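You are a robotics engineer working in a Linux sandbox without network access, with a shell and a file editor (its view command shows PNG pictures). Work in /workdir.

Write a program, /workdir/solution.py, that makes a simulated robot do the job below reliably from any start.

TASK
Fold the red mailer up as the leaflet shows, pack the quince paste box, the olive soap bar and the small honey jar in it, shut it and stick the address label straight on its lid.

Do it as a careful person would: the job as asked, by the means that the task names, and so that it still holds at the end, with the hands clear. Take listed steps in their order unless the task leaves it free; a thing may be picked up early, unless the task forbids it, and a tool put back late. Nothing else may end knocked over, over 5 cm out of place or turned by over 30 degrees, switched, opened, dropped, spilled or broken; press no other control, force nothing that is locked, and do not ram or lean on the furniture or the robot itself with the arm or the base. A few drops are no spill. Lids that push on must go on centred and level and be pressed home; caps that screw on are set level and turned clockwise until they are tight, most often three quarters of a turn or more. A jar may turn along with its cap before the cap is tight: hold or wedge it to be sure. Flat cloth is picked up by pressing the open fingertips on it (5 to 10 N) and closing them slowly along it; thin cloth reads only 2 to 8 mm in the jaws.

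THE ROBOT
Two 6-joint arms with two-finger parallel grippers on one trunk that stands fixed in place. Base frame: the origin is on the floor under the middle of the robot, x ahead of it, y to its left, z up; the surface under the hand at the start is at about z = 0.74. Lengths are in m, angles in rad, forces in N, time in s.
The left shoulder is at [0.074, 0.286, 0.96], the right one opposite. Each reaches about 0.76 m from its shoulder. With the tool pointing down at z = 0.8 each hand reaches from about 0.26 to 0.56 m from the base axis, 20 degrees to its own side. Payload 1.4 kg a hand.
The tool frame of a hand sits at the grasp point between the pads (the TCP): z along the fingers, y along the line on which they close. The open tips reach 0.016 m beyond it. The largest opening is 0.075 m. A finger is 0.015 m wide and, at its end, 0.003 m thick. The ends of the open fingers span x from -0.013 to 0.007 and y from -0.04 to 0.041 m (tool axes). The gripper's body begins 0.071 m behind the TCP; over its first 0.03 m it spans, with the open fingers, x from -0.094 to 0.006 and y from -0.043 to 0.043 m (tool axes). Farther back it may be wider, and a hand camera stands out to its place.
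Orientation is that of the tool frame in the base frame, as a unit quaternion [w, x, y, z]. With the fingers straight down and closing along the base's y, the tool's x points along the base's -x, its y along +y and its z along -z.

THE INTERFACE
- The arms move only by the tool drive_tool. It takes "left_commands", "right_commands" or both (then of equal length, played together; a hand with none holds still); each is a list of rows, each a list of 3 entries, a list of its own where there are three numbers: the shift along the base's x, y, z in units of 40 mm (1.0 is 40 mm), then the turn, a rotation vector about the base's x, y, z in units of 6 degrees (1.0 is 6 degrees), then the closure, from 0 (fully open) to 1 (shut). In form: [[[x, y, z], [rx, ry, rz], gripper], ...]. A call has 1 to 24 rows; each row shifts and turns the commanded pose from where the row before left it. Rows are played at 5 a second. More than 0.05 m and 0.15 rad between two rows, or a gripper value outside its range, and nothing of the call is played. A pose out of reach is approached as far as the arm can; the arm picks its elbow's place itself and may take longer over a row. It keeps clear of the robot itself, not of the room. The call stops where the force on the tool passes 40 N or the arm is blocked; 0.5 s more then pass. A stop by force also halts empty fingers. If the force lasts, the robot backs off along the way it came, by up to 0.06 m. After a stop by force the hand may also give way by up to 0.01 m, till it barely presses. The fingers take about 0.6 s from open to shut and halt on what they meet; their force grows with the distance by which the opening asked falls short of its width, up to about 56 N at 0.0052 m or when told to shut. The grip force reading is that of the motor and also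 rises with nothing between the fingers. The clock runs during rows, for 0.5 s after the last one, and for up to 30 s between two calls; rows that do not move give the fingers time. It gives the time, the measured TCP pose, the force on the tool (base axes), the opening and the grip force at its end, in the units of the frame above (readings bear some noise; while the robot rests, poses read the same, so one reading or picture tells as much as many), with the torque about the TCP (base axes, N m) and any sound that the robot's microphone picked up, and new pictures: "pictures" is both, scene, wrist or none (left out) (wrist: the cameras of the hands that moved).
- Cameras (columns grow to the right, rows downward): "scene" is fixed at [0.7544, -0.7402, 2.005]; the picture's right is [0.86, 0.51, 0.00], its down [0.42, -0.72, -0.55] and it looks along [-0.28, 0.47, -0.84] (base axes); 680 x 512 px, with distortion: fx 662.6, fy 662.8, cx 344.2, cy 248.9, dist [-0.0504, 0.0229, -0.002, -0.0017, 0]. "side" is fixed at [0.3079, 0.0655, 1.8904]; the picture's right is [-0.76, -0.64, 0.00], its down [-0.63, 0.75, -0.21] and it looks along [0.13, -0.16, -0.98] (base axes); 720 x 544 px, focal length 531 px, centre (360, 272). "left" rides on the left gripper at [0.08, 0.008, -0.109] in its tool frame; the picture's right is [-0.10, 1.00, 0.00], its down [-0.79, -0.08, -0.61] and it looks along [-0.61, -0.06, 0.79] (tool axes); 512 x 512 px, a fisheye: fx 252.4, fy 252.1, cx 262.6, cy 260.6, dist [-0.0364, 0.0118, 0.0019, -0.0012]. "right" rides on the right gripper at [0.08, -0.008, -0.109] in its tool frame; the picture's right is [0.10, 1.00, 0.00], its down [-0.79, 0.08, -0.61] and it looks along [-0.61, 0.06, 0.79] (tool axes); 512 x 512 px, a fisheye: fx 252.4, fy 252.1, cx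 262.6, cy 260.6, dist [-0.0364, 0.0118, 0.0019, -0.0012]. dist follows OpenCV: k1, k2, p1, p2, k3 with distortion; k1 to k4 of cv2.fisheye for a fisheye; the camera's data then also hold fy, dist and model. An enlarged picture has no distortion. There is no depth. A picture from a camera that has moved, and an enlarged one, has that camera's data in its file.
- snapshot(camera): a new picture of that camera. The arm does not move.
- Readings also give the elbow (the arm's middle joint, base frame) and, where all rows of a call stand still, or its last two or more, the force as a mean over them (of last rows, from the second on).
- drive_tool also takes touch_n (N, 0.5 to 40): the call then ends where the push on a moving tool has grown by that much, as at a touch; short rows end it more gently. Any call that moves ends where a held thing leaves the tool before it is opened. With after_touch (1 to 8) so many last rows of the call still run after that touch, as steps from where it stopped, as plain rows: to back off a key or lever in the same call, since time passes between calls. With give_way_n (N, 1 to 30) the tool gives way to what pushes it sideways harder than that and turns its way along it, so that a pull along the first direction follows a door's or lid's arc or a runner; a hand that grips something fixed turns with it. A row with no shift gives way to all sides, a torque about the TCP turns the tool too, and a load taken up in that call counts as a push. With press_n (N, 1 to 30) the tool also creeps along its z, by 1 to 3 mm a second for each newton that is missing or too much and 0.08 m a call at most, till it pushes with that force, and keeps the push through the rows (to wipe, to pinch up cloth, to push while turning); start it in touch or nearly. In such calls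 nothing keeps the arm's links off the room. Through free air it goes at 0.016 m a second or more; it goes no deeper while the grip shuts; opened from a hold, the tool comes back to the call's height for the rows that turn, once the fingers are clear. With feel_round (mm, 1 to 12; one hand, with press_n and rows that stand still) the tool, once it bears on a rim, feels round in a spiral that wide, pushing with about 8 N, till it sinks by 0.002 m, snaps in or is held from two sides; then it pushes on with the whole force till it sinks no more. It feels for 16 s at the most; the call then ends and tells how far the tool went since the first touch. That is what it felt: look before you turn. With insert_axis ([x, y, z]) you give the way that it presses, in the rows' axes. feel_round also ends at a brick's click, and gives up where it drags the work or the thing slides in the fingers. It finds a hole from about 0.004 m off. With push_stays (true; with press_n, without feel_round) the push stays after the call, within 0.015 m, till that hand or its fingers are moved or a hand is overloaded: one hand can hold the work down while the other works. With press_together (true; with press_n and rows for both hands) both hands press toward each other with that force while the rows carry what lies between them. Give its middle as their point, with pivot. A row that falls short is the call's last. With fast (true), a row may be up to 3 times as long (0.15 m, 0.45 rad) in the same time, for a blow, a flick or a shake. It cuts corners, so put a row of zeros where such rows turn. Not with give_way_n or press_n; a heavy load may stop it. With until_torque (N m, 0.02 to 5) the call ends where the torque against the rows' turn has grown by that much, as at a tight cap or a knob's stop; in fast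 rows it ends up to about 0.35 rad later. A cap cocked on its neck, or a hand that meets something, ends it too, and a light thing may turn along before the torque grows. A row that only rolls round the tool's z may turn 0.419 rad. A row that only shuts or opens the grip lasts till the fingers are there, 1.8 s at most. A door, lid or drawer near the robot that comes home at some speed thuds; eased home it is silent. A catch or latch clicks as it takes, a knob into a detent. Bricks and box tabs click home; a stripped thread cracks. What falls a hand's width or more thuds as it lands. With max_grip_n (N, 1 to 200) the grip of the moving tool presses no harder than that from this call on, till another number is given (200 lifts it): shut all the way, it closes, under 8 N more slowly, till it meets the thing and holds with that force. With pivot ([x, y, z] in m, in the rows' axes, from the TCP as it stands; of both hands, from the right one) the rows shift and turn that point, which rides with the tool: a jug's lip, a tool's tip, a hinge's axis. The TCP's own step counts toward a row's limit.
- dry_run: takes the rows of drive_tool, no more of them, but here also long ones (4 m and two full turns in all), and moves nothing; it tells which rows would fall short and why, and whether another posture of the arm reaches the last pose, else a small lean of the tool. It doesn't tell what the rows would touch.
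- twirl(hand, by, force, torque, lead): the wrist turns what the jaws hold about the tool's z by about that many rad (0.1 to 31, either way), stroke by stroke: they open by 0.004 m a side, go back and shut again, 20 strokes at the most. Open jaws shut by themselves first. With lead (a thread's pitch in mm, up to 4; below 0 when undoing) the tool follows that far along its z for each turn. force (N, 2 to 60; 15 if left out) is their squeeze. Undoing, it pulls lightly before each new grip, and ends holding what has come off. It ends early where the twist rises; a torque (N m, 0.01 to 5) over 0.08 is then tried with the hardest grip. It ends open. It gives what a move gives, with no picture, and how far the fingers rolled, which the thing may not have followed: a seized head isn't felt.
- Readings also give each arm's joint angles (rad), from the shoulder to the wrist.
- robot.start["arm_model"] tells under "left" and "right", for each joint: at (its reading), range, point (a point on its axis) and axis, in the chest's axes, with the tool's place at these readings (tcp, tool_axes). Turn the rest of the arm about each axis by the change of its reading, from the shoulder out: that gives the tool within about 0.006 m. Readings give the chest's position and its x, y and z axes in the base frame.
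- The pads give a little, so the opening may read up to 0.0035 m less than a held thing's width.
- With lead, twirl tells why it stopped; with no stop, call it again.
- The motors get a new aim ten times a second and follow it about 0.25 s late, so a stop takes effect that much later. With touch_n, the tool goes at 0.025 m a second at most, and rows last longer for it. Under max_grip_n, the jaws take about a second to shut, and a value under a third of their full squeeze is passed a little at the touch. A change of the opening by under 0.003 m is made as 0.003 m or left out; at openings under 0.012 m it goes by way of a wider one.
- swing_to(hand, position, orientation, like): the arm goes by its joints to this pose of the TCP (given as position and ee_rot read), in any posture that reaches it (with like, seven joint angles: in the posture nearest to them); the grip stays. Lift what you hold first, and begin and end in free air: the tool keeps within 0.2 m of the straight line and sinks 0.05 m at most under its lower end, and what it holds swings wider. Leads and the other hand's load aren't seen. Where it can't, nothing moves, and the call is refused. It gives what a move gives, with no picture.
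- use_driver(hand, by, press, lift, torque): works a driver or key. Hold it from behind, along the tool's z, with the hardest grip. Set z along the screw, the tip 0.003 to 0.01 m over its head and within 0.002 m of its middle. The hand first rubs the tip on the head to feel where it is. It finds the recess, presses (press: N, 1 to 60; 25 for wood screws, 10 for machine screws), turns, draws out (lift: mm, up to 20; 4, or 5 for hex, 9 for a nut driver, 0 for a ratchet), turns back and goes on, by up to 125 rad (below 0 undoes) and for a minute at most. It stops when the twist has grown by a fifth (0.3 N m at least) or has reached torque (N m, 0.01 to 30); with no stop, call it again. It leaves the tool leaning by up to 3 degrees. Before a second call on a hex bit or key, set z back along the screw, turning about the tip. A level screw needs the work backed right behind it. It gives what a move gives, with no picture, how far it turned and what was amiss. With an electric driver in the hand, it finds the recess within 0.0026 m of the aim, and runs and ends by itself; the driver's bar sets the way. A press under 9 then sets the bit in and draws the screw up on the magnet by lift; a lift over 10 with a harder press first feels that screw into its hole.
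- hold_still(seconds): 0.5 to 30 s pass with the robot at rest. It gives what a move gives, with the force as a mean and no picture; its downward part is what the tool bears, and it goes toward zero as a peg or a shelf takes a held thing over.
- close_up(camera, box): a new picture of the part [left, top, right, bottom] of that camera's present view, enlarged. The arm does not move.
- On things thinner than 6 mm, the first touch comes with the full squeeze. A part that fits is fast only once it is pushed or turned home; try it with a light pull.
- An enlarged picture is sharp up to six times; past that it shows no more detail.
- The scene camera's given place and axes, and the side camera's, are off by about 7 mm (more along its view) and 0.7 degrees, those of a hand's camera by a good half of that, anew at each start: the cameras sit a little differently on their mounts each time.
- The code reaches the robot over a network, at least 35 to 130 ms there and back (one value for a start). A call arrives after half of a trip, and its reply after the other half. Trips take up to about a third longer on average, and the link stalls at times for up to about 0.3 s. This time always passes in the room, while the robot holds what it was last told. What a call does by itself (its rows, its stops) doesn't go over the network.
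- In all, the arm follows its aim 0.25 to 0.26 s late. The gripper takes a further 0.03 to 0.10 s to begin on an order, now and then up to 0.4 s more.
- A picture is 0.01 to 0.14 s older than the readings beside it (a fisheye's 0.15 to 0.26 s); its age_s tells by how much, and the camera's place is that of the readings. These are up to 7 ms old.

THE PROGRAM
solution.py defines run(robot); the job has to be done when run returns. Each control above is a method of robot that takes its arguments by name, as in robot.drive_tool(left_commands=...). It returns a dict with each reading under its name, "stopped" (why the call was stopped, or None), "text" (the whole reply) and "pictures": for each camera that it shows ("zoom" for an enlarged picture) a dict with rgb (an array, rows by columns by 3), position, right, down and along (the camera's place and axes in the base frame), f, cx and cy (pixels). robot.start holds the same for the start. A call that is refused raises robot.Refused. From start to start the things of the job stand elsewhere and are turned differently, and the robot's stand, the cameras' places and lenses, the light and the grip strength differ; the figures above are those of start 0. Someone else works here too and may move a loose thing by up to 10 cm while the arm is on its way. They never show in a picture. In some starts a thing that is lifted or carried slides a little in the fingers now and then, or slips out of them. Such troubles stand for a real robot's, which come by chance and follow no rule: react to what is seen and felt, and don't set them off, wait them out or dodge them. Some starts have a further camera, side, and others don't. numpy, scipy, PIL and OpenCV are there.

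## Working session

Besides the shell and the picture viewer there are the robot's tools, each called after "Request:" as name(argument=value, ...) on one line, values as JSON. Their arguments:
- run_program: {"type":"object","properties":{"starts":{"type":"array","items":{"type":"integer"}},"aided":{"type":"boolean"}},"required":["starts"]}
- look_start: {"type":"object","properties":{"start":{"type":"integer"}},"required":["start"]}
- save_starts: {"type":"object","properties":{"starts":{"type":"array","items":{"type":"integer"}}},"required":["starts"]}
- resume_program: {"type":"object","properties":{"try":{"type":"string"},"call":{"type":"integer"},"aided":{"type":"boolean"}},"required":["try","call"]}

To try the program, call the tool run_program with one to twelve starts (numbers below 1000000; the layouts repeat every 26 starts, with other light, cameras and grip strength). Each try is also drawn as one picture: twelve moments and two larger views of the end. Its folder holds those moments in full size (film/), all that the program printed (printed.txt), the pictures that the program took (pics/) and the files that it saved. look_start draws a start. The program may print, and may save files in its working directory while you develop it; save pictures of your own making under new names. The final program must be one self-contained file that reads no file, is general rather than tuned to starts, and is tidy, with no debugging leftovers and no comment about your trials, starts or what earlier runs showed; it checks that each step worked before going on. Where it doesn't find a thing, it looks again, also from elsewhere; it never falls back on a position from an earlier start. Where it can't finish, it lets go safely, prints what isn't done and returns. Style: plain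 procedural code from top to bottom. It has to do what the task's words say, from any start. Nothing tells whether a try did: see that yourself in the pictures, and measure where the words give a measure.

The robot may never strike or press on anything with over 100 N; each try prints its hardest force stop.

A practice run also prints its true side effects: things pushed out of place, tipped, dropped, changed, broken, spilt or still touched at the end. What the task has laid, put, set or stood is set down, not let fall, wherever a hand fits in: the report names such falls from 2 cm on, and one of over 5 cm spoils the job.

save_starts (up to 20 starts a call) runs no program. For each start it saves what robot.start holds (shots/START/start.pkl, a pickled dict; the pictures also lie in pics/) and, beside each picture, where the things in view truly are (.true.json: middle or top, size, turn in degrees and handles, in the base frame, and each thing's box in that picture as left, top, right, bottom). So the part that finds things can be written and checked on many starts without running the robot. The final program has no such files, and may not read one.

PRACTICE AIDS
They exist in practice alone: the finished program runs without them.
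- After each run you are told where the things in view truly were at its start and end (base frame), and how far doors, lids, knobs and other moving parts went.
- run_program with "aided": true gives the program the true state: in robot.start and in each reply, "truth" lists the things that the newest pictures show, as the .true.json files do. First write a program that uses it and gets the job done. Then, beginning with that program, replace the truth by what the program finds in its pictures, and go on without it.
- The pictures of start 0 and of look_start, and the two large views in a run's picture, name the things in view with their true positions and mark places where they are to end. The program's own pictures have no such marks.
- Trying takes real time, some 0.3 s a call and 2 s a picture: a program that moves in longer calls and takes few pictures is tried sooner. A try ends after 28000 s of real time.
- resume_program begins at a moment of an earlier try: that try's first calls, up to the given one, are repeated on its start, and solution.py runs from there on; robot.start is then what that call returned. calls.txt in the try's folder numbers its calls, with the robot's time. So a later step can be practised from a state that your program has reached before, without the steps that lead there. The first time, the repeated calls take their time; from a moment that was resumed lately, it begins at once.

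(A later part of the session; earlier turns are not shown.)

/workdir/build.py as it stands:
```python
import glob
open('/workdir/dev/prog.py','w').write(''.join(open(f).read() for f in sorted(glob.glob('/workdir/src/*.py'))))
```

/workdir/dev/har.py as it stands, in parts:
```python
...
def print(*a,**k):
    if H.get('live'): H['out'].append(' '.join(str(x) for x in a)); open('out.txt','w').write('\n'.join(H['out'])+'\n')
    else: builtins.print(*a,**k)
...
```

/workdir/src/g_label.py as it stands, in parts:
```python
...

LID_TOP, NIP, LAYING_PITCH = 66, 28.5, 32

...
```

```bash
cd /workdir; sed -i 's/66, 28.5, 32/66, 27, 32/' src/g_label.py; python3 build.py; cat > dev/sm.py <<'E'
"""sm.py RUNPREFIX...: notable lines"""
import sys,glob,re
for a in sys.argv[1:]:
  for d in sorted(glob.glob(f'/workdir/runs/{a}*')):
    try: L=open(d+'/out.txt').read().split('\n')
    except FileNotFoundError: print(d,'no out'); continue
    print('#####',d.split('/')[-1],' '.join(f"{m[1]}@{m[2]}" for l in L for m in [re.match(r'== ck (\w+) call (\d+)',l)] if m))
    for i,l in enumerate(L):
        if l.strip()=='crutch': print('  CR',L[i-1][:150])
        elif re.search(r'balk|!!|Trouble|Error|Refused|missed|stuck|offset|took',l) or '~~' in l and 'click' not in l: print('  ',l.strip()[:150].replace('; the commanded p',''))
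    from collections import Counter
    c=Counter(re.match(r'\d+ (\S+) n\d+',l)[1].split('/')[-1] for l in L if re.match(r'\d+ (\S+) n\d+',l)); c.update('f:'+l.split()[2][:3] for l in L if ' found ' in l)
    print('  ',' '.join(f'{k[:12]}:{v}' for k,v in c.items()))
E
```

```text
(no output)
```

Request:
run_program(starts=[1,3,4,6,11,14], aided=true)

```text
start 1: the program ran to its end; ended at 273 s after 129 calls; force stops 0; side effects: none; picture: runs/089_start1/film.png
truly, at the start (base frame, m): red mailer middle [0.394, 0.096, 0.741], turned -92.0 degrees; quince paste box middle [0.406, 0.411, 0.749], turned -14.0 degrees; red mailer inside top [0.398, 0.096, 0.743], turned -92.0 degrees; olive soap bar middle [0.543, 0.502, 0.749], turned -22.0 degrees; small honey jar middle [0.51, -0.222, 0.759], turned 172.0 degrees; address label middle [0.674, -0.245, 0.815], turned -92.0 degrees; red mailer left front ear middle [0.306, 0.221, 0.741], turned to -0.0 degrees (shut 90.0, open 0.0); red mailer left outer wall middle [0.398, 0.226, 0.741], turned to 0.0 degrees (shut 90.0, open 0.0); red mailer left wall top middle [0.399, 0.261, 0.741], turned to 0.0 degrees (shut 90.0, open 0.0); red mailer left inner wall middle [0.4, 0.295, 0.741], turned to 0.0 degrees (shut 90.0, open 0.0); red mailer front wall middle [0.302, 0.098, 0.741], turned to 0.0 degrees (shut 90.0, open 0.0); red mailer left back ear middle [0.49, 0.215, 0.741], turned to 0.0 degrees (shut 90.0, open 0.0); red mailer back wall middle [0.488, 0.093, 0.741], turned to -0.0 degrees (shut 90.0, open 0.0); red mailer right front ear middle [0.299, -0.024, 0.741], turned to -0.0 degrees (shut 90.0, open 0.0); red mailer left lid wing middle [0.583, 0.201, 0.741], turned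 to 0.0 degrees (shut 90.0, open 0.0); red mailer right outer wall middle [0.391, -0.034, 0.741], turned to 0.0 degrees (shut 90.0, open 0.0)
truly, at the end (base frame, m): red mailer middle [0.394, 0.096, 0.741], turned -92.0 degrees; quince paste box middle [0.406, 0.411, 0.749], turned -14.0 degrees; red mailer inside top [0.398, 0.096, 0.743], turned -92.0 degrees; olive soap bar middle [0.543, 0.502, 0.749], turned -22.0 degrees; small honey jar middle [0.51, -0.222, 0.759], turned 172.0 degrees; address label middle [0.674, -0.245, 0.815], turned -92.0 degrees; red mailer left inner wall middle [0.4, 0.295, 0.741], turned to 0.0 degrees (shut 90.0, open 0.0); red mailer left front ear middle [0.306, 0.221, 0.741], turned to -0.0 degrees (shut 90.0, open 0.0); red mailer left wall top middle [0.399, 0.261, 0.741], turned to 0.0 degrees (shut 90.0, open 0.0); red mailer left outer wall middle [0.398, 0.226, 0.741], turned to 0.0 degrees (shut 90.0, open 0.0); red mailer left back ear middle [0.49, 0.215, 0.741], turned to 0.0 degrees (shut 90.0, open 0.0); red mailer front wall middle [0.302, 0.098, 0.741], turned to 0.0 degrees (shut 90.0, open 0.0); red mailer right inner wall middle [0.389, -0.103, 0.741], turned to 0.0 degrees (shut 90.0, open 0.0); red mailer right wall top middle [0.39, -0.069, 0.741], turned to 0.0 degrees (shut 90.0, open 0.0)
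truly, parts that move: red mailer left front ear turns from 90 (shut) to 0 (open) degrees: -0 at the start, -0 to -0 on the way, -0 at the end; red mailer left outer wall turns from 90 (shut) to 0 (open) degrees: 0 at the start, 0 to 0 on the way, 0 at the end; red mailer left wall top turns from 90 (shut) to 0 (open) degrees: 0 at the start, 0 to 0 on the way, 0 at the end; red mailer left inner wall turns from 90 (shut) to 0 (open) degrees: 0 at the start, 0 to 0 on the way, 0 at the end; red mailer front wall turns from 90 (shut) to 0 (open) degrees: 0 at the start, 0 to 0 on the way, 0 at the end; red mailer left back ear turns from 90 (shut) to 0 (open) degrees: 0 at the start, 0 to 0 on the way, 0 at the end; red mailer back wall turns from 90 (shut) to 0 (open) degrees: -0 at the start, -0 to -0 on the way, -0 at the end; red mailer right front ear turns from 90 (shut) to 0 (open) degrees: -0 at the start, -0 to -0 on the way, -0 at the end
Trouble('the arms could not be calibrated on the blank')

start 3: the program ran to its end; ended at 914 s after 496 calls; force stops 0; side effects: none; picture: runs/089_start3/film.png
truly, at the start (base frame, m): red mailer middle [0.332, 0.036, 0.741], turned -80.0 degrees; quince paste box middle [0.263, 0.446, 0.749], turned 131.0 degrees; red mailer inside top [0.336, 0.036, 0.743], turned -80.0 degrees; olive soap bar middle [0.359, 0.36, 0.749], turned -65.0 degrees; small honey jar middle [0.247, -0.275, 0.759], turned -104.0 degrees; address label middle [0.333, -0.383, 0.815], turned -110.0 degrees; red mailer right wall top middle [0.359, -0.127, 0.741], turned to 0.0 degrees (shut 90.0, open 0.0); red mailer left outer wall middle [0.31, 0.164, 0.741], turned to 0.0 degrees (shut 90.0, open 0.0);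 red mailer left back ear middle [0.402, 0.172, 0.741], turned to 0.0 degrees (shut 90.0, open 0.0); red mailer right outer wall middle [0.353, -0.092, 0.741], turned to 0.0 degrees (shut 90.0, open 0.0); red mailer left wall top middle [0.305, 0.198, 0.741], turned to 0.0 degrees (shut 90.0, open 0.0); red mailer right front ear middle [0.262, -0.1, 0.741], turned to -0.0 degrees (shut 90.0, open 0.0); red mailer right inner wall middle [0.365, -0.161, 0.741], turned to 0.0 degrees (shut 90.0, open 0.0); red mailer left inner wall middle [0.299, 0.232, 0.741], turned to 0.0 degrees (shut 90.0, open 0.0); red mailer left front ear middle [0.221, 0.141, 0.741], turned to -0.0 degrees (shut 90.0, open 0.0); red mailer right back ear middle [0.443, -0.07, 0.741], turned to 0.0 degrees (shut 90.0, open 0.0)
truly, at the end (base frame, m): red mailer middle [0.426, 0.025, 0.741], turned -90.0 degrees; quince paste box middle [0.263, 0.446, 0.749], turned 131.0 degrees; red mailer inside top [0.43, 0.025, 0.743], turned -90.0 degrees; olive soap bar middle [0.384, 0.403, 0.749], turned -179.0 degrees; small honey jar middle [0.247, -0.275, 0.759], turned -104.0 degrees; address label middle [0.333, -0.383, 0.815], turned -110.0 degrees; label feeder middle [0.372, -0.396, 0.777], turned -110.0 degrees; red mailer right wall top middle [0.426, -0.07, 0.804], turned to 93.6 degrees (shut 90.0, open 0.0); red mailer right lid wing middle [0.497, -0.085, 0.865], turned to 0.0 degrees (shut 90.0, open 0.0); red mailer right outer wall middle [0.426, -0.073, 0.773], turned to 89.6 degrees (shut 90.0, open 0.0); red mailer right inner wall middle [0.426, -0.066, 0.773], turned to 85.7 degrees (shut 90.0, open 0.0); red mailer left front ear middle [0.391, 0.12, 0.772], turned to 89.5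 degrees (shut 90.0, open 0.0); red mailer left outer wall middle [0.425, 0.124, 0.773], turned to 89.6 degrees (shut 90.0, open 0.0); red mailer front wall middle [0.364, 0.025, 0.773], turned to 89.9 degrees (shut 90.0, open 0.0); red mailer left wall top middle [0.425, 0.121, 0.804], turned to 92.4 degrees (shut 90.0, open 0.0); red mailer left inner wall middle [0.425, 0.117, 0.773], turned to 86.9 degrees (shut 90.0, open 0.0)
truly, parts that move: red mailer right wall top turns from 90 (shut) to 0 (open) degrees: 0 at the start, -0.3 to 99.2 on the way, 93.6 at the end; red mailer left outer wall turns from 90 (shut) to 0 (open) degrees: 0 at the start, -0.2 to 90.4 on the way, 89.6 at the end; red mailer left back ear turns from 90 (shut) to 0 (open) degrees: 0 at the start, -77.3 to 150.2 on the way, 89.5 at the end; red mailer right outer wall turns from 90 (shut) to 0 (open) degrees: 0 at the start, -0.3 to 90.4 on the way, 89.6 at the end; red mailer left wall top turns from 90 (shut) to 0 (open) degrees: 0 at the start, -1.3 to 99 on the way, 92.4 at the end; red mailer right front ear turns from 90 (shut) to 0 (open) degrees: -0 at the start, -77 to 166 on the way, 89.5 at the end; red mailer right inner wall turns from 90 (shut) to 0 (open) degrees: 0 at the start, -0.1 to 108.5 on the way, 85.7 at the end; red mailer left inner wall turns from 90 (shut) to 0 (open) degrees: 0 at the start, 0 to 108.4 on the way, 86.9 at the end
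Trouble('the quince paste box cannot be picked up')

start 4: the program ran to its end; ended at 1516 s after 780 calls; force stops 1, the hardest at 40 N; side effects: none; picture: runs/089_start4/film.png
truly, at the start (base frame, m): red mailer middle [0.485, -0.035, 0.741], turned -39.0 degrees; quince paste box middle [0.537, 0.337, 0.749], turned 136.0 degrees; red mailer inside top [0.487, -0.031, 0.743], turned -39.0 degrees; olive soap bar middle [0.407, 0.228, 0.749], turned -79.0 degrees; small honey jar middle [0.456, -0.478, 0.759], turned -63.0 degrees; address label middle [0.647, -0.505, 0.815], turned -54.0 degrees; red mailer left inner wall middle [0.331, 0.092, 0.741], turned to 0.0 degrees (shut 90.0, open 0.0); red mailer left wall top middle [0.357, 0.07, 0.741], turned to 0.0 degrees (shut 90.0, open 0.0); red mailer left outer wall middle [0.384, 0.048, 0.741], turned to 0.0 degrees (shut 90.0, open 0.0); red mailer left front ear middle [0.332, -0.028, 0.741], turned to -0.0 degrees (shut 90.0, open 0.0); red mailer left back ear middle [0.448, 0.114, 0.741], turned to 0.0 degrees (shut 90.0, open 0.0); red mailer left lid wing middle [0.517, 0.179, 0.741], turned to 0.0 degrees (shut 90.0, open 0.0); red mailer front wall middle [0.426, -0.106, 0.741], turned to 0.0 degrees (shut 90.0, open 0.0); red mailer back wall middle [0.544, 0.037, 0.741], turned to -0.0 degrees (shut 90.0, open 0.0); red mailer lid middle [0.602, 0.108, 0.741], turned to -0.0 degrees (shut 90.0, open 0.0); red mailer right outer wall middle [0.585, -0.117, 0.741], turned to 0.0 degrees (shut 90.0, open 0.0)
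truly, at the end (base frame, m): red mailer middle [0.43, 0.017, 0.741], turned -54.0 degrees; quince paste box middle [0.409, 0.056, 0.752], turned -145.0 degrees; red mailer inside top [0.433, 0.02, 0.743], turned -54.0 degrees; small honey jar middle [0.486, 0.004, 0.762], turned -7.0 degrees; address label middle [0.428, 0.014, 0.804], turned -53.0 degrees; red mailer left wall top middle [0.374, 0.094, 0.804], turned to 93.9 degrees (shut 90.0, open 0.0); red mailer left back ear middle [0.401, 0.114, 0.771], turned to 89.6 degrees (shut 90.0, open 0.0); red mailer left outer wall middle [0.372, 0.097, 0.773], turned to 89.6 degrees (shut 90.0, open 0.0); red mailer left lid wing middle [0.379, 0.088, 0.779], turned to 89.0 degrees (shut 90.0, open 0.0); red mailer left inner wall middle [0.376, 0.091, 0.773], turned to 85.4 degrees (shut 90.0, open 0.0); red mailer left front ear middle [0.346, 0.074, 0.772], turned to 89.5 degrees (shut 90.0, open 0.0); red mailer right front ear middle [0.458, -0.08, 0.772], turned to 89.5 degrees (shut 90.0, open 0.0); red mailer right wall top middle [0.486, -0.06, 0.804], turned to 91.6 degrees (shut 90.0, open 0.0); red mailer front wall middle [0.38, -0.019, 0.773], turned to 89.4 degrees (shut 90.0, open 0.0); red mailer right outer wall middle [0.488, -0.062, 0.773], turned to 89.6 degrees (shut 90.0, open 0.0); red mailer right lid wing middle [0.482, -0.053, 0.779], turned to 89.0 degrees (shut 90.0, open 0.0)
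truly, parts that move: red mailer left inner wall turns from 90 (shut) to 0 (open) degrees: 0 at the start, 0 to 108.1 on the way, 85.4 at the end; red mailer left wall top turns from 90 (shut) to 0 (open) degrees: 0 at the start, -1.3 to 98.6 on the way, 93.9 at the end; red mailer left outer wall turns from 90 (shut) to 0 (open) degrees: 0 at the start, -0.8 to 90.4 on the way, 89.6 at the end; red mailer left front ear turns from 90 (shut) to 0 (open) degrees: -0 at the start, -77.6 to 167.5 on the way, 89.5 at the end; red mailer left back ear turns from 90 (shut) to 0 (open) degrees: 0 at the start, -77.7 to 148.8 on the way, 89.6 at the end; red mailer left lid wing turns from 90 (shut) to 0 (open) degrees: 0 at the start, -1.5 to 129.8 on the way, 89 at the end; red mailer front wall turns from 90 (shut) to 0 (open) degrees: 0 at the start, 0 to 160.9 on the way, 89.4 at the end; red mailer back wall turns from 90 (shut) to 0 (open) degrees: -0 at the start, -0.1 to 160.9 on the way, 90.7 at the end
done label

start 6: the program ran to its end; ended at 506 s after 279 calls; force stops 0; side effects: fp box flap is still touched; picture: runs/089_start6/film.png
truly, at the start (base frame, m): red mailer middle [0.38, -0.051, 0.741], turned -84.0 degrees; quince paste box middle [0.555, 0.309, 0.749], turned 170.0 degrees; red mailer inside top [0.384, -0.051, 0.743], turned -84.0 degrees; olive soap bar middle [0.338, 0.341, 0.749], turned 68.0 degrees; small honey jar middle [0.404, -0.472, 0.759], turned -104.0 degrees; address label middle [0.532, -0.446, 0.815], turned -114.0 degrees; red mailer left front ear middle [0.276, 0.062, 0.741], turned to -0.0 degrees (shut 90.0, open 0.0); red mailer right inner wall middle [0.4, -0.249, 0.741], turned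 to 0.0 degrees (shut 90.0, open 0.0); red mailer right wall top middle [0.397, -0.215, 0.741], turned to 0.0 degrees (shut 90.0, open 0.0); red mailer right outer wall middle [0.393, -0.18, 0.741], turned to 0.0 degrees (shut 90.0, open 0.0); red mailer right front ear middle [0.301, -0.182, 0.741], turned to -0.0 degrees (shut 90.0, open 0.0); red mailer left outer wall middle [0.367, 0.078, 0.741], turned to 0.0 degrees (shut 90.0, open 0.0); red mailer left wall top middle [0.363, 0.113, 0.741], turned to 0.0 degrees (shut 90.0, open 0.0); red mailer left inner wall middle [0.36, 0.147, 0.741], turned to 0.0 degrees (shut 90.0, open 0.0); red mailer front wall middle [0.288, -0.06, 0.741], turned to 0.0 degrees (shut 90.0, open 0.0); red mailer right back ear middle [0.484, -0.163, 0.741], turned to 0.0 degrees (shut 90.0, open 0.0)
truly, at the end (base frame, m): red mailer middle [0.336, 0.105, 0.751], turned -24.0 degrees; quince paste box middle [0.583, 0.378, 0.749], turned -179.0 degrees; red mailer inside top [0.338, 0.109, 0.752], turned -24.0 degrees; olive soap bar middle [0.335, 0.397, 0.749], turned 0.0 degrees; small honey jar middle [0.404, -0.472, 0.759], turned -104.0 degrees; address label middle [0.532, -0.446, 0.815], turned -114.0 degrees; red mailer tuck flap middle [0.394, 0.245, 0.934], turned to 14.6 degrees (shut 90.0, open 0.0); red mailer left lid wing middle [0.28, 0.257, 0.853], turned to 0.0 degrees (shut 90.0, open 0.0); red mailer lid middle [0.381, 0.211, 0.855], turned to -7.3 degrees (shut 90.0, open 0.0); red mailer left back ear middle [0.264, 0.233, 0.763], turned to -33.2 degrees (shut 90.0, open 0.0); red mailer back wall middle [0.366, 0.172, 0.774], turned to 74.3 degrees (shut 90.0, open 0.0); red mailer right lid wing middle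 [0.481, 0.165, 0.859], turned to 0.0 degrees (shut 90.0, open 0.0); red mailer left outer wall middle [0.218, 0.159, 0.747], turned to -1.5 degrees (shut 90.0, open 0.0); red mailer left wall top middle [0.186, 0.173, 0.745], turned to -0.1 degrees (shut 90.0, open 0.0); red mailer right back ear middle [0.479, 0.135, 0.77], turned to -32.2 degrees (shut 90.0, open 0.0); red mailer left inner wall middle [0.155, 0.187, 0.743], turned to -0.1 degrees (shut 90.0, open 0.0)
truly, parts that move: red mailer left front ear turns from 90 (shut) to 0 (open) degrees: -0 at the start, -1.1 to 1.6 on the way, -1.1 at the end; red mailer right inner wall turns from 90 (shut) to 0 (open) degrees: 0 at the start, 0 to 0 on the way, 0 at the end; red mailer right wall top turns from 90 (shut) to 0 (open) degrees: 0 at the start, 0 to 0 on the way, -0 at the end; red mailer right outer wall turns from 90 (shut) to 0 (open) degrees: 0 at the start, -0.1 to 0 on the way, -0.1 at the end; red mailer right front ear turns from 90 (shut) to 0 (open) degrees: -0 at the start, -0.1 to -0 on the way, -0.1 at the end; red mailer left outer wall turns from 90 (shut) to 0 (open) degrees: 0 at the start, -1.5 to 0 on the way, -1.5 at the end; red mailer left wall top turns from 90 (shut) to 0 (open) degrees: 0 at the start, -0.1 to 0 on the way, -0.1 at the end; red mailer left inner wall turns from 90 (shut) to 0 (open) degrees: 0 at the start, -0.1 to 0 on the way, -0.1 at the end
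Trouble('the front wall does not stand')

start 11: the program ran to its end; ended at 827 s after 479 calls; force stops 3, the hardest at 40 N; side effects: none; picture: runs/089_start11/film.png
truly, at the start (base frame, m): red mailer middle [0.368, -0.014, 0.741], turned 132.0 degrees; quince paste box middle [0.593, 0.25, 0.749], turned -162.0 degrees; red mailer inside top [0.365, -0.017, 0.743], turned 132.0 degrees; olive soap bar middle [0.313, 0.327, 0.749], turned 32.0 degrees; small honey jar middle [0.545, -0.261, 0.759], turned -147.0 degrees; address label middle [0.344, -0.366, 0.815], turned -111.0 degrees; red mailer left back ear middle [0.382, -0.167, 0.741], turned to 0.0 degrees (shut 90.0, open 0.0); red mailer left lid wing middle [0.304, -0.22, 0.741], turned to 0.0 degrees (shut 90.0, open 0.0); red mailer back wall middle [0.299, -0.077, 0.741], turned to -0.0 degrees (shut 90.0, open 0.0); red mailer lid middle [0.231, -0.138, 0.741], turned to -0.0 degrees (shut 90.0, open 0.0); red mailer left outer wall middle [0.455, -0.111, 0.741], turned to 0.0 degrees (shut 90.0, open 0.0); red mailer left wall top middle [0.478, -0.137, 0.741], turned to 0.0 degrees (shut 90.0, open 0.0); label feeder middle [0.382, -0.381, 0.777], turned -111.0 degrees; red mailer left inner wall middle [0.501, -0.162, 0.741], turned to 0.0 degrees (shut 90.0, open 0.0); red mailer right front ear middle [0.354, 0.138, 0.741], turned to -0.0 degrees (shut 90.0, open 0.0); red mailer right outer wall middle [0.281, 0.082, 0.741], turned to 0.0 degrees (shut 90.0, open 0.0)
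truly, at the end (base frame, m): red mailer middle [0.338, 0.18, 0.742], turned -38.0 degrees; quince paste box middle [0.585, 0.378, 0.749], turned -179.0 degrees; red mailer inside top [0.341, 0.183, 0.743], turned -38.0 degrees; olive soap bar middle [0.314, 0.375, 0.749], turned 0.0 degrees; small honey jar middle [0.539, -0.338, 0.759], turned 178.0 degrees; address label middle [0.344, -0.366, 0.815], turned -111.0 degrees; red mailer left lid wing middle [0.306, 0.319, 0.862], turned to 0.0 degrees (shut 90.0, open 0.0); red mailer tuck flap middle [0.407, 0.269, 0.946], turned to 8.8 degrees (shut 90.0, open 0.0); red mailer lid middle [0.393, 0.251, 0.861], turned to -8.6 degrees (shut 90.0, open 0.0); red mailer left back ear middle [0.296, 0.317, 0.769], turned to -34.4 degrees (shut 90.0, open 0.0); red mailer back wall middle [0.379, 0.233, 0.773], turned to 80.9 degrees (shut 90.0, open 0.0); label feeder middle [0.382, -0.381, 0.777], turned -111.0 degrees; red mailer right lid wing middle [0.48, 0.183, 0.862], turned to 0.0 degrees (shut 90.0, open 0.0); red mailer left outer wall middle [0.236, 0.26, 0.742], turned to 0.2 degrees (shut 90.0, open 0.0); red mailer left wall top middle [0.208, 0.282, 0.742], turned to -0.1 degrees (shut 90.0, open 0.0); red mailer left inner wall middle [0.181, 0.303, 0.742], turned to -0.1 degrees (shut 90.0, open 0.0)
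truly, parts that move: red mailer left back ear turns from 90 (shut) to 0 (open) degrees: 0 at the start, -78.9 to 0.1 on the way, -34.4 at the end; red mailer left lid wing turns from 90 (shut) to 0 (open) degrees: 0 at the start, 0 to 0 on the way, 0 at the end; red mailer back wall turns from 90 (shut) to 0 (open) degrees: -0 at the start, -0.1 to 161.5 on the way, 80.9 at the end; red mailer lid turns from 90 (shut) to 0 (open) degrees: -0 at the start, -20.4 to 9.7 on the way, -8.6 at the end; red mailer left outer wall turns from 90 (shut) to 0 (open) degrees: 0 at the start, -0.2 to 0.4 on the way, 0.2 at the end; red mailer left wall top turns from 90 (shut) to 0 (open) degrees: 0 at the start, -0.1 to 0 on the way, -0.1 at the end; red mailer left inner wall turns from 90 (shut) to 0 (open) degrees: 0 at the start, -0.1 to 0 on the way, -0.1 at the end; red mailer right front ear turns from 90 (shut) to 0 (open) degrees: -0 at the start, -0 to 0.5 on the way, 0.4 at the end
Trouble('the front wall does not stand')

start 14: the program ran to its end; ended at 947 s after 493 calls; force stops 0; side effects: none; picture: runs/089_start14/film.png
truly, at the start (base frame, m): red mailer middle [0.464, -0.036, 0.741], turned -51.0 degrees; quince paste box middle [0.427, 0.401, 0.749], turned 155.0 degrees; red mailer inside top [0.467, -0.033, 0.743], turned -51.0 degrees; olive soap bar middle [0.647, 0.26, 0.749], turned 31.0 degrees; small honey jar middle [0.362, -0.438, 0.759], turned -132.0 degrees; address label middle [0.49, -0.37, 0.815], turned -88.0 degrees; red mailer left inner wall middle [0.337, 0.118, 0.741], turned to 0.0 degrees (shut 90.0, open 0.0); red mailer left wall top middle [0.359, 0.092, 0.741], turned to 0.0 degrees (shut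 90.0, open 0.0); red mailer left outer wall middle [0.381, 0.065, 0.741], turned to 0.0 degrees (shut 90.0, open 0.0); red mailer left front ear middle [0.315, 0.001, 0.741], turned to -0.0 degrees (shut 90.0, open 0.0); red mailer left back ear middle [0.457, 0.117, 0.741], turned to 0.0 degrees (shut 90.0, open 0.0); red mailer front wall middle [0.392, -0.095, 0.741], turned to 0.0 degrees (shut 90.0, open 0.0); red mailer right front ear middle [0.471, -0.189, 0.741], turned to -0.0 degrees (shut 90.0, open 0.0); red mailer left lid wing middle [0.537, 0.167, 0.741], turned to 0.0 degrees (shut 90.0, open 0.0); red mailer back wall middle [0.536, 0.023, 0.741], turned to -0.0 degrees (shut 90.0, open 0.0); red mailer right outer wall middle [0.546, -0.136, 0.741], turned to 0.0 degrees (shut 90.0, open 0.0)
truly, at the end (base frame, m): red mailer middle [0.46, 0.085, 0.741], turned -89.0 degrees; quince paste box middle [0.428, 0.424, 0.749], turned -180.0 degrees; red mailer inside top [0.464, 0.085, 0.743], turned -89.0 degrees; olive soap bar middle [0.554, 0.405, 0.749], turned 0.0 degrees; small honey jar middle [0.362, -0.438, 0.759], turned -132.0 degrees; address label middle [0.49, -0.37, 0.815], turned -88.0 degrees; red mailer left wall top middle [0.459, 0.18, 0.805], turned to 88.9 degrees (shut 90.0, open 0.0); red mailer left front ear middle [0.425, 0.179, 0.771], turned to 89.5 degrees (shut 90.0, open 0.0); red mailer left outer wall middle [0.459, 0.183, 0.773], turned to 89.6 degrees (shut 90.0, open 0.0); red mailer left lid wing middle [0.531, 0.196, 0.865], turned to -1.4 degrees (shut 90.0, open 0.0); red mailer left inner wall middle [0.459, 0.176, 0.774], turned to 90.4 degrees (shut 90.0, open 0.0); red mailer left back ear middle [0.493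, 0.18, 0.772], turned to 89.5 degrees (shut 90.0, open 0.0); label feeder middle [0.53, -0.369, 0.777], turned -88.0 degrees; red mailer front wall middle [0.399, 0.084, 0.773], turned to 90.5 degrees (shut 90.0, open 0.0); red mailer tuck flap middle [0.538, 0.086, 0.951], turned to 13.4 degrees (shut 90.0, open 0.0); red mailer lid middle [0.532, 0.086, 0.864], turned to -7.9 degrees (shut 90.0, open 0.0)
truly, parts that move: red mailer left inner wall turns from 90 (shut) to 0 (open) degrees: 0 at the start, 0 to 109 on the way, 90.4 at the end; red mailer left wall top turns from 90 (shut) to 0 (open) degrees: 0 at the start, -1.4 to 98 on the way, 88.9 at the end; red mailer left outer wall turns from 90 (shut) to 0 (open) degrees: 0 at the start, 0 to 90.4 on the way, 89.6 at the end; red mailer left front ear turns from 90 (shut) to 0 (open) degrees: -0 at the start, -78 to 164.4 on the way, 89.5 at the end; red mailer left back ear turns from 90 (shut) to 0 (open) degrees: 0 at the start, -77.3 to 147.8 on the way, 89.5 at the end; red mailer front wall turns from 90 (shut) to 0 (open) degrees: 0 at the start, 0 to 160.9 on the way, 90.5 at the end; red mailer right front ear turns from 90 (shut) to 0 (open) degrees: -0 at the start, -78 to 163 on the way, 89.3 at the end; red mailer left lid wing turns from 90 (shut) to 0 (open) degrees: 0 at the start, -2.1 to 0 on the way, -1.4 at the end
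Trouble('the right wall does not lock')
```

```bash
cd /workdir; python3 dev/sm.py 089
```

```text
##### 089_start1 z@129
   wrapped:50>calibrate:859 Trouble('the arms could not be calibrated on the blank')
   
##### 089_start11 cal@45 clear@127 z@479
   !! call 255 press_on:1081 row 3 (right hand): the arm was blockedose is n
   balk 257 press_on:1081 the arm was held up
   !! call 274 press_on:1082 row 3 (right hand): the force on the tool passed its limit at 40 [[-0.7, 0.4, -0.4], [1.0, 1.6, -0.9]]
   balk 276 press_on:1082 the arm was held up
   !! call 292 press_on:1082 row 2 (right hand): the force on the tool passed its limit at 40 [[-0.2, 0.6, 0.1], [-0.3, -0.1, -1.3]]
   balk 294 press_on:1082 the arm was held up
   !! call 311 press_on:1083 row 2 (right hand): the force on the tool passed its limit at 40 [[-0.3, -0.2, -0.5], [2.1, 1.8, -0.7]]
   balk 313 press_on:1083 the arm was held up
   edge missed
   edge missed
   edge missed
   edge missed
   edge missed
   !! call 425 press_on:1083 left hand out of reach, approached as far as the arm can: row 7 (row 7: the arm would meet the robot's body; short by 0.006 
   balk 426 press_on:1083 the arm was held up
   !! call 439 press_on:1080 left hand out of reach, approached as far as the arm can: row 2 (row 2: the arm would meet the robot's body; short by 0.025 
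   balk 440 press_on:1080 the arm was held up
   !! call 452 raise_front_wall:1369 left hand out of reach, approached as far as the arm can: row 15 (row 15: the arm would meet the robot's body; short
   balk 453 raise_front_wall:1369 the arm was held up
   !! call 466 raise_front_wall:1369 left hand out of reach, approached as far as the arm can: row 15 (row 15: the arm would meet the robot's body; short
   balk 467 raise_front_wall:1369 the arm was held up
   carry_out:2037>raise_walls:1993>persist:1205 Trouble('the front wall does not stand')
   clear_the_ta:1 move_blank:10 raise_walls:8 bend_tuck_an:3 raise_back_w:1 f:qui:2 f:oli:2 f:sma:2 f:add:1
##### 089_start14 cal@42 clear@107 walls@243 ears@349 z@493
   edge missed
   edge missed
   !! call 174 lift_edge:1295 row 5 (left hand): the held thing left the tool
   !! call 438 roll_side:1545 row 2 (right hand): the held thing left the tool; the commanded
   carry_out:2037>lock_sides:2008>persist:1205 Trouble('the right wall does not lock')
   clear_the_ta:1 move_blank:2 bend_tuck_an:3 raise_back_w:1 raise_front_:1 carry:3 bend_inner_w:2 hold_base:6 fold_ears:2 fold_side:3 f:qui:2 f:oli:2 f:sma:1 f:add:1
##### 089_start3 cal@42 clear@90 walls@256 ears@361 sides@476 z@496
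   edge missed
   !! call 281 lift_edge:1295 row 5 (left hand): the held thing left the tool
   !! call 405 roll_side:1545 row 2 (left hand): the held thing left the tool
   carry_out:2037>pack_goods:2015>persist:1200>pack:1618>pick_up:1024 Trouble('the quince paste box cannot be picked up')
   clear_the_ta:1 move_blank:6 bend_tuck_an:2 raise_back_w:1 raise_front_:1 carry:3 bend_inner_w:2 hold_base:5 fold_ears:2 fold_side:2 f:qui:6 f:oli:2 f:sma:1 f:add:1
##### 089_start4 cal@42 clear@109 walls@249 ears@350 sides@496 packed@583 shut@697 label@780 z@780
   edge missed
   edge missed
   !! call 289 lift_edge:1295 row 5 (right hand): the held thing left the tool; the commanded
   !! call 392 roll_side:1545 row 2 (left hand): the held thing left the tool
   !! call 432 lock_side:1557 row 7 (right hand): the force on the tool passed its limit at 40 [[-1.1, 2.0, 2.2], [-1.5, 0.8, 1.0]]
   balk 434 lock_side:1557 the arm was held up
  CR 445 lock_sides n379 0.70 e(1 -2 -0.0) RT-51 RI-24 [456 42 -94] rf=89 RT=49 RI=40
   !! call 626 let_go_of_rim:1663 row 5 (left hand): the held thing left the tool
  CR 696 shut_lid n591 0.81 e(1 -3 0.6) rf-5 lid-10 lw-4 rw-4 [371 -9 -88] lid=92
   716 offset [-0.9 -0.8 -6.9 -0.6] label [ 647. -505.  815.] y-54.0 t0 z[0.814, 0.816] n716
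   724 took (1, 15) 0.0002 label [ 656. -502.  893.] y-54.0 t22 z[0.878, 0.908] n724
   731 offset [ 7.2 -5.2 -0.2] label [443.  17. 847.] y-54.0 t38 z[0.821, 0.872] n731
   737 offset [ 6.8 -5.  -0.4] label [433.  16. 844.] y-54.0 t38 z[0.819, 0.87] n737
   780 stuck [425.3  11.9  36. ] label [428.  14. 804.] y-53.0 t2 z[0.803, 0.806] n780 [430 17 -54] F=8
   clear_the_ta:1 move_blank:3 bend_tuck_an:3 raise_back_w:1 raise_front_:1 carry:3 bend_inner_w:2 hold_base:6 fold_ears:2 fold_side:2 lock_sides:1 pack:3 hold_rim:3 crease_wing:2 crease_tuck:1 enter_wings:1 shut_lid:2 shove:1 press_label:1 f:qui:3 f:oli:3 f:sma:2 f:add:3
##### 089_start6 cal@46 clear@109 z@279
   !! call 173 lift_edge:1295 row 5 (right hand): the held thing left the tool; the commanded
   !! call 188 lift_edge:1295 row 5 (left hand): the held thing left the tool
   !! call 225 press_on:1083 left hand out of reach, approached as far as the arm can: row 7 (row 7: the arm would meet the robot's body; short by 0.013 
   balk 226 press_on:1083 the arm was held up
  CR 236 raise_walls n37 0.10 e(-5 69 -15.5) F+11 B+20 lb-8 [339 84 -22] B=74 lb=-33
   !! call 239 press_on:1080 left hand out of reach, approached as far as the arm can: row 1 (row 1: the arm would meet the robot's body; short by 0.006 
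   balk 240 press_on:1080 the arm was held up
  CR 250 raise_walls n96 0.23 e(-3 17 -1.2) F+21 lid-9 [339 84 -22] lf=2
   !! call 253 press_on:1080 left hand out of reach, approached as far as the arm can: row 1 (row 1: the arm would meet the robot's body; short by 0.005 
   balk 254 press_on:1080 the arm was held up
   !! call 267 press_on:1080 left hand out of reach, approached as far as the arm can: row 1 (row 1: the arm would meet the robot's body; short by 0.006 
   balk 268 press_on:1080 the arm was held up
   carry_out:2037>raise_walls:1993>persist:1205 Trouble('the front wall does not stand')
   clear_the_ta:1 move_blank:4 bend_tuck_an:1 raise_back_w:1 raise_walls:4 f:qui:2 f:oli:2 f:sma:1 f:add:1
```

```bash
cd /workdir; ls; wc -l src/*; ls runs | tail -20; nproc
```

```text
build.py
dev
geo.py
ov.py
pics
runs
shots
solution.py
src
start0
  392 src/a_core.py
  334 src/b_vision.py
  140 src/c_flat.py
  243 src/d_goods.py
  482 src/e_fold.py
  206 src/f_shut.py
  174 src/g_label.py
   97 src/h_run.py
 2068 total
080_start12
080_start16
080_start2
080_start9
081_start0
081_start12
081_start9
082_start9
083_start9
084_start9
085_start9
086_start9
087_start9
088_start9
089_start1
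089_start11
089_start14
089_start3
089_start4
089_start6
2
```

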